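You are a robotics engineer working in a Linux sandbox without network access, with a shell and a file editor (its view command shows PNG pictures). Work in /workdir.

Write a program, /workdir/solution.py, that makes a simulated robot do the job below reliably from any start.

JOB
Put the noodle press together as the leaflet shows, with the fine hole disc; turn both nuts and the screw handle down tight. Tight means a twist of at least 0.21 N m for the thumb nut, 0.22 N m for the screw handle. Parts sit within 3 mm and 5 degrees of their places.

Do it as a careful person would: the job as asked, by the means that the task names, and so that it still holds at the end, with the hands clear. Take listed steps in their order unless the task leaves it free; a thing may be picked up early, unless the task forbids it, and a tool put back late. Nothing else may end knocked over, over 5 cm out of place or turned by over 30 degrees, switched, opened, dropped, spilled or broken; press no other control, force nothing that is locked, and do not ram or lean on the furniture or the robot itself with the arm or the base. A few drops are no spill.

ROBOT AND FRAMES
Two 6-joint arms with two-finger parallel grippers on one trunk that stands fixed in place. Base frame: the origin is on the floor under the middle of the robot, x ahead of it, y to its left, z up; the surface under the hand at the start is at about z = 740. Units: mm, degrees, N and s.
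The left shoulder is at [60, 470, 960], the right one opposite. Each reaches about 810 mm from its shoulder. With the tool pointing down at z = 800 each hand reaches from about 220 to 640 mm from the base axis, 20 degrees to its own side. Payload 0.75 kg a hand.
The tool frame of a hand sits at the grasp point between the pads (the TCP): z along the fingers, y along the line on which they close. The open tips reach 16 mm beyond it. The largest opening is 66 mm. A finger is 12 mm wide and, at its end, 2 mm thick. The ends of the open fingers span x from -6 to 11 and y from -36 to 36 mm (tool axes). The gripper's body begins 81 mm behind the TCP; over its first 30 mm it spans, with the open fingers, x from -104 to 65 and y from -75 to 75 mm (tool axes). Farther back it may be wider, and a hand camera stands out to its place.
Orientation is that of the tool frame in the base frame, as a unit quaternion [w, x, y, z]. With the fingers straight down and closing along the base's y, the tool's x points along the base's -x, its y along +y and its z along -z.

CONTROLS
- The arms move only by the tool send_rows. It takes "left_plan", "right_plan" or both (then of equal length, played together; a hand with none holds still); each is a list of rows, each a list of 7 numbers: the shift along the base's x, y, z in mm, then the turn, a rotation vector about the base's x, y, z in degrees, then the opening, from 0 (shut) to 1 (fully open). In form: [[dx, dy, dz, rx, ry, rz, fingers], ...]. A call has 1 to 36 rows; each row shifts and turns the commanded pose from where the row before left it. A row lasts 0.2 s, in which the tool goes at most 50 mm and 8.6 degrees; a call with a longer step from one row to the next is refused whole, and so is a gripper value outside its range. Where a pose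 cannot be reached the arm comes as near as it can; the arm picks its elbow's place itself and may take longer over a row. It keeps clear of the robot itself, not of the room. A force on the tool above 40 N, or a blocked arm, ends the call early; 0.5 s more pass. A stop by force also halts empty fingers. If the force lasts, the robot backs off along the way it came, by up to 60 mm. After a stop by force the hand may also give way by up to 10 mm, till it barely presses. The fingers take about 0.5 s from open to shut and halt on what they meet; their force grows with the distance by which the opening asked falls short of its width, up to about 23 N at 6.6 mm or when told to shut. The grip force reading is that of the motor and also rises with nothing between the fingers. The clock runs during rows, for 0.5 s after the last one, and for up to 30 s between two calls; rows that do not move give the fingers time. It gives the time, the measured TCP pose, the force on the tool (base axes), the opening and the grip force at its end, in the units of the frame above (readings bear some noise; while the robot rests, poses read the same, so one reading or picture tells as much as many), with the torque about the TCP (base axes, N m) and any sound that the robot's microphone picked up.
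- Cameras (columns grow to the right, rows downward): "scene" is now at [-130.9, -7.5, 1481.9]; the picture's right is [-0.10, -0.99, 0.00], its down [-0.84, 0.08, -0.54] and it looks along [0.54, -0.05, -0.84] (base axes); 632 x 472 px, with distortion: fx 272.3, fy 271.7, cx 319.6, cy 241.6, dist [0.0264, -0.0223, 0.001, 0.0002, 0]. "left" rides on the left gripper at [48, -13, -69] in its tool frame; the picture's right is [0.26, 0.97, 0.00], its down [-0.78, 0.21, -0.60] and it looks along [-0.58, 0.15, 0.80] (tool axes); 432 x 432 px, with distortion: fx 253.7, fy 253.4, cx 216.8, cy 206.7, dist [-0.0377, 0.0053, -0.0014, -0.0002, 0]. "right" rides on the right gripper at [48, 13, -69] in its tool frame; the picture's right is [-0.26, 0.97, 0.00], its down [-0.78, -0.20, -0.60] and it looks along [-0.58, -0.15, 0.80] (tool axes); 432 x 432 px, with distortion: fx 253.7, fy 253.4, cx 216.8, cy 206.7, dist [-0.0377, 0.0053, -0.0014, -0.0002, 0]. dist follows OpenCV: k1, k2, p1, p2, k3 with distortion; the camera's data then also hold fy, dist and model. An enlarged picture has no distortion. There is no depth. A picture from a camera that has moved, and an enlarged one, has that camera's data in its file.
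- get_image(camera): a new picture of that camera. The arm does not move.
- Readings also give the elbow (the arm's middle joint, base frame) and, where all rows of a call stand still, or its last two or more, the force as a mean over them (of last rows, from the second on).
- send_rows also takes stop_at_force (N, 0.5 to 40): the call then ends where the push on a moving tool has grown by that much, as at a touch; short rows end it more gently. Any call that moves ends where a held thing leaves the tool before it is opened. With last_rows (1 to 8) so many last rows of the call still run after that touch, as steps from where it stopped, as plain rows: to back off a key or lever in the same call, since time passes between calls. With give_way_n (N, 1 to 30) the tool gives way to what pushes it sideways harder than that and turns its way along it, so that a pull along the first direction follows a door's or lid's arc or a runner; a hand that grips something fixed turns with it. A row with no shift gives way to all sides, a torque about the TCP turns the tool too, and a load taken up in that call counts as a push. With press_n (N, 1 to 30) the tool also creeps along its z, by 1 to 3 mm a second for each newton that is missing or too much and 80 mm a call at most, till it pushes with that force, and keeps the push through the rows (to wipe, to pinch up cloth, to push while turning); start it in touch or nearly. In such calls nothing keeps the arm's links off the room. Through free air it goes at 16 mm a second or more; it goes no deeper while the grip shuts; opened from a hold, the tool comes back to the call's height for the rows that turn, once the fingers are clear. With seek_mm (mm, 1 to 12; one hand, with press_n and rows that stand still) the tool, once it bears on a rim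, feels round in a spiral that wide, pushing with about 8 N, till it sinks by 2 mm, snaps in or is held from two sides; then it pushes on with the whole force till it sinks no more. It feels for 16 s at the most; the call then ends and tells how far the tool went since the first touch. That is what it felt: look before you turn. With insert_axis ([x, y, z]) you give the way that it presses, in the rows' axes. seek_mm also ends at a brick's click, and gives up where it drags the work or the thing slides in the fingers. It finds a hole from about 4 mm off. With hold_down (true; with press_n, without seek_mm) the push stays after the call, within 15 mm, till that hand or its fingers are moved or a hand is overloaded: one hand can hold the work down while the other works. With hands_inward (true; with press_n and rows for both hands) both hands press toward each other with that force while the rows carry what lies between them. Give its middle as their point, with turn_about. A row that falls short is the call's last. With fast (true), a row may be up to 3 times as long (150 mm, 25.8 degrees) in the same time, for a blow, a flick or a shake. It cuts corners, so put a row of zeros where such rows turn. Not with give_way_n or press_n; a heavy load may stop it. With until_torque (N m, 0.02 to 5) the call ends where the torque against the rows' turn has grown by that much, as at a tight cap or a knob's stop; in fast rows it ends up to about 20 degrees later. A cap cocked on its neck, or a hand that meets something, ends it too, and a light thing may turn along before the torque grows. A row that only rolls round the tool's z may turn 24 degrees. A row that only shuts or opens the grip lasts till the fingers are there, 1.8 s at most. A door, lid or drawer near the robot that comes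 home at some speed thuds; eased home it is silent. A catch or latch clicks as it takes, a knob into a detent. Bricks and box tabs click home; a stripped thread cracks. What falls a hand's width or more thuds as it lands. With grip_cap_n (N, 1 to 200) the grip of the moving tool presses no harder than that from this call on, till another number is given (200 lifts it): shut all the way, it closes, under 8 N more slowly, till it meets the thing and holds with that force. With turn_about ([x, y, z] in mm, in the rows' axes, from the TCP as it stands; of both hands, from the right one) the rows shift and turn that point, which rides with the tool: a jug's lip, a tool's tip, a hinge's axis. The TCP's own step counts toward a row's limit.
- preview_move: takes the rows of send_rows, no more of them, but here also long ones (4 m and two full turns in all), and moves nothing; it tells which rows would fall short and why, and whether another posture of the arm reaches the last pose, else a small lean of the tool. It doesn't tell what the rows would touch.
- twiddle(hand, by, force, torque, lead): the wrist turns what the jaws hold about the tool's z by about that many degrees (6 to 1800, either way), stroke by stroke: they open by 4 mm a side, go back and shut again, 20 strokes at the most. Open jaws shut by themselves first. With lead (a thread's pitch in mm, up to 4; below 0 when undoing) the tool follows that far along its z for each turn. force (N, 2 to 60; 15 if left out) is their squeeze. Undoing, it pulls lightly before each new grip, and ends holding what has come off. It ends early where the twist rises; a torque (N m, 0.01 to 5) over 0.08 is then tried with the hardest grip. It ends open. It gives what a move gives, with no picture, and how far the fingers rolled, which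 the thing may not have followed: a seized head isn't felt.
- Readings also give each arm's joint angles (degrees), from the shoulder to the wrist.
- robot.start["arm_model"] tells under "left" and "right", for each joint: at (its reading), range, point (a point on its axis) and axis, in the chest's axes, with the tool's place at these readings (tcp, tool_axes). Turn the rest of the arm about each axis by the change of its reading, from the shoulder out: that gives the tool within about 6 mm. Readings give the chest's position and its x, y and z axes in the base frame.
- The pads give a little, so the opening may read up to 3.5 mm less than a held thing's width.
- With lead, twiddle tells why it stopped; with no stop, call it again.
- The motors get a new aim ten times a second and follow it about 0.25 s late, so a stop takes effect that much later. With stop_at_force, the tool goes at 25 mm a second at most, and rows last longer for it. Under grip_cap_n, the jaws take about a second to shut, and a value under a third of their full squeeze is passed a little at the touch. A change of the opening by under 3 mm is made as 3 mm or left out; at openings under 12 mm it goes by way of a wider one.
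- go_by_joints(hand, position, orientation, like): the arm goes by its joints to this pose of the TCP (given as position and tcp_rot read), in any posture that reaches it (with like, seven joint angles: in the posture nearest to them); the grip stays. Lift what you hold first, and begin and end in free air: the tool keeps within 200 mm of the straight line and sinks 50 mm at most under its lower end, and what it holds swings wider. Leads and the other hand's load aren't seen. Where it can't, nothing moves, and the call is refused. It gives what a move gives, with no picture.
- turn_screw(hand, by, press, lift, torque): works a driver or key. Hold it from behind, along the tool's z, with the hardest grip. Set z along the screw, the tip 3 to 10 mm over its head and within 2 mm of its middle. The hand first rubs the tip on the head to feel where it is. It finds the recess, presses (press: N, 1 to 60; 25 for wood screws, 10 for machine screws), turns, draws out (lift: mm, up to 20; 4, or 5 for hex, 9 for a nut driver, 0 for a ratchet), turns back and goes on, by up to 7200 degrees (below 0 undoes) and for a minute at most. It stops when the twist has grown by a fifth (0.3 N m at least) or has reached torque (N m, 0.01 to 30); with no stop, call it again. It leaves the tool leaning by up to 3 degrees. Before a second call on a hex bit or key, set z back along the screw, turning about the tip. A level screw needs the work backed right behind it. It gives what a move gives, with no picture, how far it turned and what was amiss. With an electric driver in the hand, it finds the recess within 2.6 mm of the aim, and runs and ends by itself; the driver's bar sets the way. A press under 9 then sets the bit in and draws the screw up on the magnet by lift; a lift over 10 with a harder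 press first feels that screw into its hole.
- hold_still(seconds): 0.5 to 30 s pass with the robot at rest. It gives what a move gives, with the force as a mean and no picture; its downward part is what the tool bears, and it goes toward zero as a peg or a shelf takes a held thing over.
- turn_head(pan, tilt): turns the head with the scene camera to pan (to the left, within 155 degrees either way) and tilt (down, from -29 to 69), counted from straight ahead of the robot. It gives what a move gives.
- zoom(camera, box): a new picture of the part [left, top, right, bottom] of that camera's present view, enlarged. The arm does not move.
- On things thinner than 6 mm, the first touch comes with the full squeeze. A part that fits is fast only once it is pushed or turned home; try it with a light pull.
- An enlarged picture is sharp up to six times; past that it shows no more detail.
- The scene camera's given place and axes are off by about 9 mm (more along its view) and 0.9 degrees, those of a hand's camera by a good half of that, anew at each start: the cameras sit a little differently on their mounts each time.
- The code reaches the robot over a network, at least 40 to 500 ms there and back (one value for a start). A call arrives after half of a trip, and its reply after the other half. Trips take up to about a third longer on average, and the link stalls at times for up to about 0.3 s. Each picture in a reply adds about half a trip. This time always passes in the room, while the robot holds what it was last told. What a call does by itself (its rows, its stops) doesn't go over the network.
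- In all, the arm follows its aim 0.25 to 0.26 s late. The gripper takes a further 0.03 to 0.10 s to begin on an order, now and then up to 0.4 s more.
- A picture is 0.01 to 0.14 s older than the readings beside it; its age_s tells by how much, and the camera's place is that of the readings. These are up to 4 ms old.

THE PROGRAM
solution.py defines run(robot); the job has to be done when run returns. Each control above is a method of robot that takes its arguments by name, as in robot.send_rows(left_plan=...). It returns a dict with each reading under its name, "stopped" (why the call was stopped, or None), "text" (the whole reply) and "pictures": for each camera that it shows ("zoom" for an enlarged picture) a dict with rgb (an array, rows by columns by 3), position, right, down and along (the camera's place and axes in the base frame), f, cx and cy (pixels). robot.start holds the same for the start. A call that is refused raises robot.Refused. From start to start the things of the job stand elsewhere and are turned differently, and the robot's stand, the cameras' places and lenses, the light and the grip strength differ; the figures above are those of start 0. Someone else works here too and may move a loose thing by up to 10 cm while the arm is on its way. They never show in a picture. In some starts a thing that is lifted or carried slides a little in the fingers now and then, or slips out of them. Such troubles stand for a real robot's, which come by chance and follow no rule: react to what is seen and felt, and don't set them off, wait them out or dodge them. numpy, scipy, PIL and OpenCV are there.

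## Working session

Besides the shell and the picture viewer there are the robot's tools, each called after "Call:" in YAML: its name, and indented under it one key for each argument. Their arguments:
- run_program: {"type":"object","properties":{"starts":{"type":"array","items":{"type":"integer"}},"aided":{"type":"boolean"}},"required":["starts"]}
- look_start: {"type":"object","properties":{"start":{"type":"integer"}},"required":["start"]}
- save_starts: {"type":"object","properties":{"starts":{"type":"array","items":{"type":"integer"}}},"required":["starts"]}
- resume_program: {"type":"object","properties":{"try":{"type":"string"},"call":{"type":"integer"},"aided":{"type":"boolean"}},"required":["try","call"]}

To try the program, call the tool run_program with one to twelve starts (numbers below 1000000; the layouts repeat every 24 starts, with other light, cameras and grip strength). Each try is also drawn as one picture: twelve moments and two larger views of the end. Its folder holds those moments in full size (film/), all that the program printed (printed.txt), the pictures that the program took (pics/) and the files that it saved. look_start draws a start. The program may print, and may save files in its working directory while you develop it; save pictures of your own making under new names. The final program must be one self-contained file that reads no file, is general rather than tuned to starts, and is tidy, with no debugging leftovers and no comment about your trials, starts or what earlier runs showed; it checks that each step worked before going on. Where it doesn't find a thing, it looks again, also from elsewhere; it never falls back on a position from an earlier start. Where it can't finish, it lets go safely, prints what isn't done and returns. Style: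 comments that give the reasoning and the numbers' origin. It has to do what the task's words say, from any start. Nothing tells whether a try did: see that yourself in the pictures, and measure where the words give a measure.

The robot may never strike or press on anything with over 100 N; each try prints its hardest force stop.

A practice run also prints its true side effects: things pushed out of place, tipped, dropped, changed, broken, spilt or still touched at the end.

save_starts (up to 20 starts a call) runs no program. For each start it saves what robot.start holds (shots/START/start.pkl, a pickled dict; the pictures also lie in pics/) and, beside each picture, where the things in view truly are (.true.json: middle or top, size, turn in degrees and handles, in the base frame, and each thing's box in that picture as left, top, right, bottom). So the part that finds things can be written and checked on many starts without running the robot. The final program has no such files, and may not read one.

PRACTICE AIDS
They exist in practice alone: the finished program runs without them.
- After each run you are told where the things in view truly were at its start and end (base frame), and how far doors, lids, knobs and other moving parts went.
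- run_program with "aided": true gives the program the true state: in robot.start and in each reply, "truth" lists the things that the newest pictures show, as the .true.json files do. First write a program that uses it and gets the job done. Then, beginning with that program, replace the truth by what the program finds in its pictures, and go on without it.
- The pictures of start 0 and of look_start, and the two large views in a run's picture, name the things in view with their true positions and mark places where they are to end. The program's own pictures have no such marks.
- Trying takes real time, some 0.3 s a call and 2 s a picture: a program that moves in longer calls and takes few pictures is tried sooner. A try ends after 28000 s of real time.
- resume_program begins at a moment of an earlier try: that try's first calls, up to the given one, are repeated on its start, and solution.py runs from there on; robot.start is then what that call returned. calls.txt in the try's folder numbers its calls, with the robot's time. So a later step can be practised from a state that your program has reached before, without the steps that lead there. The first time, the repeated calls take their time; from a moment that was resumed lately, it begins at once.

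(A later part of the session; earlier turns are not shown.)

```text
    [984] left sees frame   ok sc 0.86 n 251 sur 0.0 d [-0.3  0.1 -0.1  0.   0.   0. ] err [-0.5 -2.  -0.1] tilt 0.2/0
    [984] left sees screw   ok sc 0.66 n 219 sur 1.3 d [-0.1  0.   1.9  0.1  0.2  0.3] err [ 0.4 -2.  -4.2] tilt 1.6/0
    settle left in 1: [-0.2 -0.4 -0.2  0.1 -0.1 -0.1]
[988 t=1390]   stroke screw [ 1.4 -0.5  1.5] off [ 0.2  0.4  0.1 -0.1  0.  -0. ] open 17.0 32.5
    crept [ 0.3  0.6 -0.1 -0.   0.  -0. ]
    [993] left sees frame   ok sc 0.80 n 254 sur 0.1 d [-0.   0.4  0.   0.1  0.  -0. ] err [-0.5 -2.  -0.1] tilt 0.2/0
    [993] left sees screw   ok sc 0.58 n 215 sur 1.9 d [-0.2  0.1  2.3  0.  -0.2  0.1] err [ 0.2 -2.  -3.8] tilt 1.5/0
    settle left in 3: [-0.3  0.7 -0.1 -0.1 -0.1  0.3]
[999 t=1413]   stroke screw [ 1.5 -1.2  1.3] off [ 0.3  0.4 -1.8 -0.1  0.3 -0. ] open 17.0 32.6
    crept [ 0.3  0.4  0.   0.  -0.   0.1]
    [1004] left sees frame   ok sc 0.84 n 251 sur 0.1 d [ 0.2  0.3  0.   0.1  0.  -0. ] err [-0.4 -2.  -0.1] tilt 0.2/0
    [1004] left sees screw   ok sc 0.68 n 197 sur 1.1 d [0.  0.1 1.7 0.1 0.2 0.6] err [ 0.4 -1.9 -3.8] tilt 1.7/0
    settle left in 5: [-1.1 -0.4 -0.5  0.   0.2 -0. ]
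[1012 t=1440]   stroke screw [ 1.6 -2.1  1.5] off [ 0.5  0.6  1.  -0.5 -0.1 -0.2] open 17.3 33.6
  !! stop at call 1013 send_rows stopped in row 22 (left hand): the torque grew by the amount asked; the commanded pose is now the measured one
[1022 t=1458]   TWIST 0.35 idle 0.10 17.3
    crept [ 0.2  0.7  0.6 -0.   0.2  0. ]
    [1025] left sees frame   ok sc 0.77 n 251 sur 0.1 d [ 0.3 -0.2 -0.  -0.  -0.1 -0. ] err [-0.5 -2.  -0.1] tilt 0.2/0
    [1026] left sees screw   ok sc 0.65 n 197 sur 4.8 d [-0.6  0.   1.7 -0.  -1.   1.4] err [-0.8 -1.9 -4.5] tilt 0.9/0
[1026 t=1461]   inspected screw [ -1.6  -0.6 152.1] tilt 0.7
    TRUTH press frame [485.0, 251.0, 850.0] -78.0 0 [740.0, 960.0]
    TRUTH screw handle [485.0, 252.0, 945.0] 179.0 0 [895.0, 994.0]
[1026 t=1461] ADVANCED screw True
The press is put together, and the nuts and the screw are tight.
[1028 t=1471] END cpu 136

start 10: the program did not end by itself; ended at 9 s after 17 calls; force stops 0; side effects: none; picture: runs/033_start10/film.png
truly, at the start (base frame, mm): press frame middle [474.0, -8.0, 850.0], turned -134.0 degrees; catch dish middle [573.0, 335.0, 748.0], turned -170.0 degrees; fine hole disc middle [346.0, 284.0, 753.0], turned -94.0 degrees; press barrel middle [489.0, 206.0, 770.0], turned 64.0 degrees; press piston middle [325.0, -208.0, 777.0], turned -7.0 degrees; cross bar middle [623.0, -364.0, 751.0], turned -3.0 degrees; thumb nut middle [318.0, -324.0, 748.0], turned -169.0 degrees; thumb nut middle [415.0, -238.0, 748.0], turned 94.0 degrees; screw handle middle [397.0, -302.0, 752.0], turned -151.0 degrees; star disc middle [350.0, 190.0, 753.0], turned -90.0 degrees
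truly, at the end (base frame, mm): press frame middle [474.0, -8.0, 850.0], turned -134.0 degrees; catch dish middle [573.0, 335.0, 748.0], turned -170.0 degrees; fine hole disc middle [346.0, 284.0, 753.0], turned -94.0 degrees; press barrel middle [489.0, 206.0, 770.0], turned 64.0 degrees; press piston middle [325.0, -208.0, 777.0], turned -7.0 degrees; cross bar middle [623.0, -364.0, 751.0], turned -3.0 degrees; thumb nut middle [318.0, -324.0, 748.0], turned -169.0 degrees; thumb nut middle [415.0, -238.0, 748.0], turned 94.0 degrees; screw handle middle [397.0, -302.0, 752.0], turned -151.0 degrees
    [17] scene sees leaflet ok sc 0.31 n 750 sur 3.5 d [47.9 15.1  7.   1.1  0.1 -6.4]
    [17] scene sees frame   ok sc 0.22 n 605 sur 4.1 d [ 69.2  15.3   7.8  -0.4   0.8 109. ] err [-7.3  3.3 -0. ] tilt 0.1/0
    [17] scene sees bar     ok sc 0.84 n 274 sur 6.5 d [-11.4   5.2  10.8   1.8  -0.4 179.5] err [-10.5   4.1   6.1] tilt 0.0/0

start 11: the program ran to its end; ended at 241 s after 206 calls; force stops 0; side effects: none; picture: runs/033_start11/film.png
truly, at the start (base frame, mm): press frame middle [465.0, 244.0, 850.0], turned -151.0 degrees; catch dish middle [545.0, 419.0, 748.0], turned 81.0 degrees; fine hole disc middle [300.0, 440.0, 753.0], turned -90.0 degrees; press barrel middle [377.0, 68.0, 770.0], turned 92.0 degrees; press piston middle [346.0, -277.0, 777.0], turned -156.0 degrees; cross bar middle [474.0, -224.0, 751.0], turned 124.0 degrees; thumb nut middle [503.0, -14.0, 748.0], turned 78.0 degrees; thumb nut middle [470.0, 89.0, 748.0], turned -151.0 degrees; screw handle middle [398.0, -42.0, 752.0], turned -59.0 degrees; star disc middle [300.0, 340.0, 753.0], turned -90.0 degrees
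truly, at the end (base frame, mm): press frame middle [465.0, 244.0, 850.0], turned -151.0 degrees; catch dish middle [464.0, 355.0, 756.0], turned 67.0 degrees; fine hole disc middle [300.0, 440.0, 753.0], turned -90.0 degrees; press barrel middle [377.0, 68.0, 770.0], turned 92.0 degrees; press piston middle [346.0, -277.0, 777.0], turned -156.0 degrees; cross bar middle [474.0, -224.0, 751.0], turned 124.0 degrees; thumb nut middle [503.0, -14.0, 748.0], turned 78.0 degrees; thumb nut middle [470.0, 89.0, 748.0], turned -151.0 degrees; screw handle middle [398.0, -42.0, 752.0], turned -59.0 degrees; star disc middle [300.0, 340.0, 753.0], turned -90.0 degrees
rr [0.9 0.7 1.8] tilt 0.0/0
    [177] scene sees second nut ok sc 0.88 n 48 sur 0.0 d [ 0.1 -0.  -0.1 -0.   0.  -0. ] err [1.4 1.1 1.8] tilt 0.0/0
== checkpoint 177 dish t=197 cpu=56
[177 t=197]   SWEEP dish
    crept [ 0.1 -0.3 -0.2 -0.   0.  -0. ]
    [180] left sees dish    ok sc 0.19 n 105 sur 0.3 d [348.2  68.7   0.6  -0.    0.   -0. ] err [ 1.4 -1.3 -7.5] tilt 0.0/11
[180 t=209] PICK dish left cost 3.0 from [465.4 353.7 740. ] to [467.5 245.7 753.9] seat tilt 21 w 3.5
    [183] left sees dish    NO sc 0.18 n 478 sur 5.6 d [-0.2  3.5 -2.8  0.3 -0.1 -3.6] err [ 1.4 -1.3 -7.5] tilt 0.0/11
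[183 t=215]   FORGET dish [465.4 353.7 740. ]
Trying again, as the dish is not where it was.
    [199] scene sees frame   ok sc 0.80 n 589 sur 0.5 d [ 1.1  0.5 -1.6 -0.   0.  -0. ] err [ 2.5  1.9 -0.1] tilt 0.1/0
    [199] scene sees bar     ok sc 0.96 n 318 sur 0.1 d [ 0.5 -0.2 -0.8 -0.   0.  -0. ] err [-0.1  0.4  6.1] tilt 0.1/0
    [199] scene sees screw   ok sc 0.73 n 147 sur 0.1 d [ 0.6  0.  -0.8  0.  -0.  -0. ] err [ 1.5  1.8 -0.5] tilt 93.1/93
    [199] scene sees barrel  ok sc 0.73 n 163 sur 1.0 d [-1.5 -0.1  2.4  0.   0.  -0.1] err [0.9 1.7 0.1] tilt 0.1/0
    [199] scene sees block   ok sc 0.87 n 196 sur 0.4 d [-0.9  0.4  1.4  0.   0.1 -0. ]
    [199] scene sees piston  ok sc 0.83 n 150 sur 0.1 d [-0.   0.   0.1 -0.1 -0.   0. ] err [ 0.5  0.7 -5.5] tilt 0.3/0
    [199] scene sees disc    ok sc 0.92 n 64 sur 0.0 d [ 0.2  0.2 -0.3  0.   0.   0.2] err [2.2 2.  0.5] tilt 0.1/0
    [199] scene sees disc    ok sc 0.95 n 62 sur 0.0 d [ 0.2  0.2 -0.2  0.   0.   0.1] err [2.7 1.8 0.5] tilt 0.1/0
    [199] scene sees first nut ok sc 0.93 n 48 sur 0.0 d [-0.1  0.1 -0.  -0.   0.   0. ] err [0.8 0.9 1.8] tilt 0.0/0
    [199] scene sees second nut ok sc 0.89 n 48 sur 0.0 d [-0.  -0.  -0.1 -0.   0.   0. ] err [1.4 1.1 1.8] tilt 0.0/0
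== checkpoint 199 dish t=218 cpu=62
[199 t=218]   SWEEP dish
    [202] left sees dish    ok sc 0.04 n 145 sur 0.0 d [141.7 127.4  -0.4  -0.    0.    0. ] err [ 1.4 -1.4 -7.5] tilt 0.0/11
[202 t=231] PICK dish left cost 3.0 from [465.4 353.6 740. ] to [467.4 245.8 753.9] seat tilt 21 w 3.5
    [205] left sees dish    NO sc 0.24 n 447 sur 1.0 d [ 1.   0.8  1.3 -0.3 -0.   0.5] err [ 1.4 -1.4 -7.5] tilt 0.0/11
[205 t=237]   FORGET dish [465.4 353.6 740. ]
Trying again, as the dish is not where it was.
Giving up, as the dish could not be put in its place.
Not done: dish, disc, barrel, piston, bar, first nut, second nut, screw
[206 t=241] END cpu 65
```

```bash
cd /workdir; ls; wc -l src/* dev/*.py
```

```text
dev
pics
runs
shots
solution.py
src
start0
tools
   107 src/10_geom.py
   145 src/20_shape.py
   219 src/30_parts.py
   212 src/40_fit.py
    46 src/50_kin.py
   160 src/55_belief.py
    44 src/60_room.py
   236 src/70_arm.py
    85 src/75_find.py
   165 src/80_rig.py
   361 src/85_plan.py
   262 src/87_handle.py
   115 src/88_thread.py
   242 src/90_job.py
    65 dev/arm1.py
    35 dev/base0.py
    39 dev/bundle.py
    34 dev/calB.py
    30 dev/calB2.py
   100 dev/dims.py
    18 dev/draw.py
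    44 dev/expB.py
    27 dev/expC.py
    28 dev/expD.py
     9 dev/expE.py
    25 dev/expF.py
    34 dev/expG.py
    11 dev/expH.py
     5 dev/expI.py
    22 dev/expJ.py
     2 dev/fails.py
    34 dev/fing.py
    40 dev/fing2.py
    82 dev/harness.py
    18 dev/lagfit.py
    14 dev/lay.py
    47 dev/log.py
    41 dev/offl.py
   196 dev/old_40_fit.py
   136 dev/old_90_job.py
    54 dev/plantest.py
    47 dev/scn.py
    11 dev/show.py
     7 dev/sub.py
     4 dev/tools.py
    12 dev/top.py
  3670 total
```

```bash
cd /workdir; cat src/90_job.py; cat dev/log.py
```

```text
# ---------------------------------------------------------------- the job

class Job:
    def __init__(self, robot):
        self.rig = Rig(robot)
        new = functools.partial(Thing, self.rig.belief)
        self.leaflet, self.frame, self.block = new(LEAFLET), new(FRAME), new(BLOCK)
        self.dish, self.barrel, self.piston, self.bar, self.screw = map(new, (DISH, BARREL, PISTON, BAR, SCREW))
        self.discs, self.nuts = [new(DISC), new(DISC)], [new(NUT, "first nut"), new(NUT, "second nut")]
        # Large things are searched for first: a small one may fit a part of a large one.
        self.loose = [self.frame, self.bar, self.dish, self.screw, self.barrel, self.block, self.piston,
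                      *self.discs, *self.nuts]
        self.done = []

    def steps(self):
        """The parts in the leaflet's order, each with its seat and how closely it is lined up (a third of its play)."""
        frame = self.frame
        return [(self.dish, Seat(frame, pose((0, 0, BASE_TOP)), lift=50, sideways=92), 1.0),
                (self.discs[0], Seat(frame, pose((0, 0, LEDGE)), 15, 60, drop=17), 0.8),
                (self.barrel, Seat(frame, pose((0, 0, LEDGE + 3)), 12, 50), 1.0),
                (self.piston, Seat(self.barrel, pose(), 60, 25), 0.6),
                (self.bar, Seat(frame, pose((0, 0, BAR_SEAT)), 30, 20), 0.7),
                # The nuts and the screw slide on freely; only their last 7 and 10 mm are turned.
                (self.nuts[0], Seat(frame, pose((-STUD, 0, NUT_SEAT)), 16, 12, drop=7, plumb=True), 0.6),
                (self.nuts[1], Seat(frame, pose((STUD, 0, NUT_SEAT)), 16, 12, drop=7, plumb=True), 0.6),
                (self.screw, Seat(frame, pose((0, 0, BOSS_TOP - 57)), 57, 10, drop=10, plumb=True), 0.8)]

    # ---- looking

    def overview(self):
        return self.rig.head.panorama(np.r_[grid(*ZONE.T, (TABLE, TABLE + 100)), [[850, 0, TABLE + 290]]])

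    def wake(self):
        rig = self.rig
        for arm in rig.arms:
            arm.follow(arm.eased([arm.goal, PARK]))
        view = self.overview()
        rig.discover(view, [self.leaflet], np.array([[560, -350], [900, 350]]))
        rig.discover(view, self.loose)
        rig.near = near_edge(view)
        self.discs.sort(key=lambda disc: -hole_count(view, disc) if disc in rig.things else 0)
        for arm in rig.arms:
            self.calibrate(arm)
        for disc in [disc for disc in self.discs if disc in rig.things]:
            stand = Thing(rig.belief, STAND)
            stand.put(None, STAND.lying(*disc.place[:2, 3]), flat(2))
            rig.things.append(stand)

    def calibrate(self, arm):
        """Ties the hand's camera to its fingers, and both to the table, by pictures from several poses."""
        rig = self.rig
        rig.travel(arm, np.array([-35 * np.sign(arm.link.shoulder[1]), -10, 100, 0, 90, 0]))
        for opening in (10, 33, WIDEST):
            arm.grip(opening)
            rig.observe(View(arm.camera.enlarge((40, 90), (382, 432)), arm.camera), arm)
        middle = apply(self.frame.place, (0, 0, 80)) if self.frame in rig.things else np.array([450, 0, TABLE])
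        for rolls in ((-30, 0, 30), (-120, -90, 90, 120)):
            q = rig.vantage(arm, middle, 330, rolls)
            if q is not None:
                rig.travel(arm, q)
                view = arm.camera.shoot()
                for thing in sorted(rig.things, key=lambda thing: thing is not self.frame):
                    if arm.camera.sees(thing.outline)[1].mean() > 0.7:
                        rig.observe(view, thing)
        rig.park(arm)

    def survey(self):
        """Checks where everything stands, since someone may have moved it, and searches for what is missing."""
        rig = self.rig
        for arm in rig.arms:
            rig.park(arm)
        view = self.overview()
        for thing in self.loose:
            if thing in rig.things and thing.parent is None:
                thing.loosen(flat(0.7, 0.5))
                if not rig.observe(view, thing) and rig.shows(view, thing):
                    rig.forget(thing)
        rig.discover(view, [thing for thing in self.loose if thing not in self.done])
        if self.frame not in rig.things:
            self.sweep(self.frame)
        rig.things += [thing for thing in self.done if thing not in rig.things]

    def look_from_afar(self, point, distance):
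        """A picture of that point from the nearer hand that gets a free sight of it; None if neither does."""
        rig = self.rig
        for arm in sorted(rig.arms, key=lambda arm: norm(point - arm.link.shoulder)):
            q = None if arm.load else rig.vantage(arm, point, distance)
            if q is not None:
                rig.park(rig.other(arm))
                arm.grip(WIDEST)
                rig.travel(arm, q)
                return arm.camera.shoot()
        return None

    def sweep(self, thing):
        """Searches the table with the hands' cameras, beginning where the thing was last."""
        spots = grid((330, 480, 630), range(-450, 451, 180), [TABLE])
        for spot in sorted(spots, key=lambda spot: norm(spot - thing.middle)):
            view = self.look_from_afar(spot, 300)
            if view:
                self.rig.discover(view, [thing])
            if thing in self.rig.things:
                return
        raise Trouble(f"the {thing.name} is not to be found")

    def seek(self, thing, seat):
        """Finds a part that the scene camera does not show on the table: it may have dropped into its seat."""
        rig, last = self.rig, thing.place
        if norm(gap(last, seat.place)[:2]) < 60:
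            view = self.look_from_afar(apply(seat.place, thing.shape.middle), 230)
            if view and rig.observe(view, self.frame):
                thing.put(seat.parent, shifted(seat.turned(thing.kind, yaw_of(last) - yaw_of(seat.place)).place,
                                               seat.drop * seat.plumb * UP), [3, 3, 4, 4, 4, 10])
                if rig.observe(view, thing, least=0.55):
                    rig.things.append(thing)
                    return
                thing.put(None, last, np.zeros(6))
        self.sweep(thing)

    # ---- building

    def movable(self, but=None):
        return [thing for thing, _, _ in self.steps()
                if thing in self.rig.things and thing.parent is None and thing.kind is not DISC and thing is not but]

    def shift(self, move):
        pick(self.rig, move)
        lay_down(self.rig, move)

    def haul(self):
        """Pulls the frame to where one arm can screw it together, after clearing its way."""
        rig = self.rig
        haul = best_haul(rig, self.frame, self.movable())
        if haul is None:
            raise Trouble("the frame cannot be brought within reach")
        for thing in haul.in_way:
            move = out_of_way(rig, self.frame, haul, thing)
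            if move is None:
                raise Trouble(f"the {thing.name} is in the frame's way")
            self.shift(move)
        drag(rig, self.frame, haul)

    def carry(self, move, within):
        """Takes a part to its seat."""
        rig, thing, arm = self.rig, move.thing, move.arm
        pick(rig, move)
        if thing is self.screw:
            fold(rig, arm, self.frame)
            move = Planner(rig, thing).direct(move.seat, [arm])
            if not move:
                raise Trouble("the screw cannot be brought over the cross bar")
        (slide_in if move.seat.sideways else insert)(rig, move, within)

    def advance(self, thing, seat, within):
        """One move toward getting the thing into its seat; tells whether it is there, and tight if it screws."""
        def on_thread():
            return seat.plumb and thing.parent is seat.parent and misfit(thing, seat)[0] < 4

        rig = self.rig
        if thing not in rig.things:
            self.seek(thing, seat)
        able = sorted((arm for arm in rig.arms if workable(arm, self.frame.place)),
                      key=lambda arm: norm(gap(arm.place, self.frame.place)[:2]))
        arms = able if seat.plumb else rig.arms
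        if not on_thread() and not (thing.parent is seat.parent and seated(thing, seat)):
            # With the bar on, the frame is top-heavy and its posts are hard to get at: it is pulled near before.
            move = (able or thing is not self.bar) and (
                Planner(rig, thing).route(seat, arms) or make_room(rig, thing, seat, arms, self.movable(but=thing)))
            if not move and able:
                raise Trouble(f"neither hand gets the {thing.name} to its place")
            elif not move:
                self.haul()
            elif move.seat.parent is None:
                self.shift(move)
            else:
                self.carry(move, within)
                able = [move.arm]
        if on_thread() and not able:
            self.haul()
            return False
        if on_thread():
            screw_home(rig, able[0], thing, seat)
        return thing.parent is seat.parent and seated(thing, seat)

    # ---- when something goes wrong

    def put_aside(self, arm):
        """Lays what a hand holds on a free spot, so that it can be taken afresh."""
        move = Planner(self.rig, arm.load).aside([arm], lambda place: 0)
        if not move:
            raise Trouble(f"there is no room to put the {arm.load.name} down")
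        lay_down(self.rig, move)

    def recover(self, afresh):
        """After a mishap: opens the hands that hold nothing, and if asked, puts down what the others hold."""
        for arm in self.rig.arms:
            if arm.load and not holds(arm, arm.held.width):
                self.rig.forget(arm.load)
            if arm.load and afresh:
                self.put_aside(arm)
            elif not arm.load and arm.order == 0:
                arm.grip(min(arm.opening + 16, WIDEST))

    def step(self, index):
        mishaps = 0
        while mishaps < 7:
            try:
                self.recover(afresh=mishaps in (2, 4, 6))
                for _ in range(6):
                    self.survey()
                    thing, seat, within = self.steps()[index]
                    if self.advance(thing, seat, within):
                        self.done.append(thing)
                        return
                break
            except Trouble as trouble:
                print(f"Trying again, as {trouble}.")
                mishaps += 1
                if isinstance(trouble, WrongDisc):
                    self.discs.reverse()
        raise Trouble(f"the {self.steps()[index][0].name} could not be put in its place")

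    def leave(self):
        """Leaves the hands empty and clear."""
        for act in (lambda: self.recover(afresh=True), *(functools.partial(self.rig.park, arm) for arm in self.rig.arms)):
            try:
                act()
            except Trouble as trouble:
                print(f"While clearing the hands: {trouble}.")


def run(robot):
    job = Job(robot)
    try:
        job.wake()
        for index in range(len(job.steps())):
            job.step(index)
    except Trouble as trouble:
        print(f"Giving up, as {trouble}.")
    job.leave()
    undone = [thing.name for thing, _, _ in job.steps() if thing not in job.done]
    print("Not done: " + ", ".join(undone) if undone else "The press is put together, and the nuts and the screw are tight.")
# ======== DEV LOGGING ========
def _wrap(name,before=None,after=None,owner=None):
    G=globals(); f=getattr(owner,name) if owner else G[name]
    def g(*a,**k):
        if before: before(*a,**k)
        r=f(*a,**k)
        if after: after(r,*a,**k)
        return r
    setattr(owner,name,g) if owner else G.__setitem__(name,g)
def T(): return '[%d t=%.0f]'%(SPY.n,SPY.t)
def tr(thing): truth(thing.kind.name,'frame')
_wrap('pick',lambda rig,m:print(T(),'PICK',m.thing.name,m.arm.hand,'cost %.1f'%m.cost,'from',m.thing.place[:3,3],'to',m.seat.place[:3,3],'seat' if m.seat.parent else 'ASIDE','tilt %.0f'%tilt_of(m.thing.place@m.grip.hold@pose(turn=(180,0,0))),'w',m.grip.width),
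      lambda r,rig,m:print(T(),'  picked',m.arm.reading('opening'),m.arm.reading('finger_force'),'in hand',gap(inv(m.grip.hold),m.thing.local)))
_wrap('drag',lambda rig,f,h:print(T(),'HAUL',h.arm.hand,h.post,len(h.path),gap(h.path[0],h.path[-1]),[t.name for t in h.in_way]),lambda r,rig,f,h:(print(T(),'  hauled',gap(h.path[-1],f.place)),truth('frame','dish')))
_wrap('line_up',None,lambda r,rig,arm,seat,w:print(T(),'  lined',gap(seat.way(inv(arm.load.local))[-2],arm.place)))
_wrap('push',None,lambda r,arm,*a,**k:print('    push short',r,arm.reading('ft_force')),Arm)
_wrap('inspect',None,lambda r,rig,arm,thing,**k:(print(T(),'  inspected',thing.name,thing.local[:3,3],'tilt %.1f'%tilt_of(thing.local)),tr(thing)))
_wrap('take_again',None,lambda r,rig,arm,thing,seat:print(T(),'  stroke',thing.name,np.array(misfit(thing,seat)),'off',gap(arm.place,over_thread(arm,thing)),'open',arm.reading('opening'),arm.reading('finger_force')))
_wrap('tighten',None,lambda r,arm,idle:print(T(),'  TWIST %.2f idle %.2f'%(r,idle),arm.reading('opening')))
_wrap('fold',None,lambda r,rig,arm,f:print(T(),'  folded %.1f'%norm(swing(-arm.load.local[:3,2],UP)),apply(arm.load.local,HANDLE)))
_wrap('advance',lambda job,thing,*a:checkpoint(job,thing.name),lambda r,job,thing,*a:print(T(),'ADVANCED',thing.name,r),Job)
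_wrap('wake',None,lambda r,job:print(T(),'WOKE near',job.rig.near,'missing',[t.name for t in job.loose+[job.leaflet] if t not in job.rig.things]),Job)
_wrap('forget',lambda rig,t:print(T(),'  FORGET',t and t.name,t and t.place[:3,3]),None,Rig)
_wrap('sweep',lambda job,t:print(T(),'  SWEEP',t.name),None,Job)
_wrap('put_aside',lambda job,a:print(T(),'  PUT ASIDE'),None,Job)
_hc=hole_count
def hole_count(*a):
    n=_hc(*a); print('    holes',n); return n
_init=Job.__init__
def _remember(job,robot):
    global JOB
    JOB=job; _init(job,robot)
Job.__init__=_remember
_run=run
def run(robot):
    try: _run(spy(robot))
    except Exception:
        checkpoint(JOB,'CRASH'); raise
    print(T(),'END cpu %.0f'%time.process_time())
def resume(robot,path):
    spy(robot); job=restore(path)
    def go():
        try:
            for index in range(len(job.done),8): job.step(index)
        except Trouble as t: print('Giving up',t)
        job.leave()
    guarded(job,go); print(T(),'END')
```

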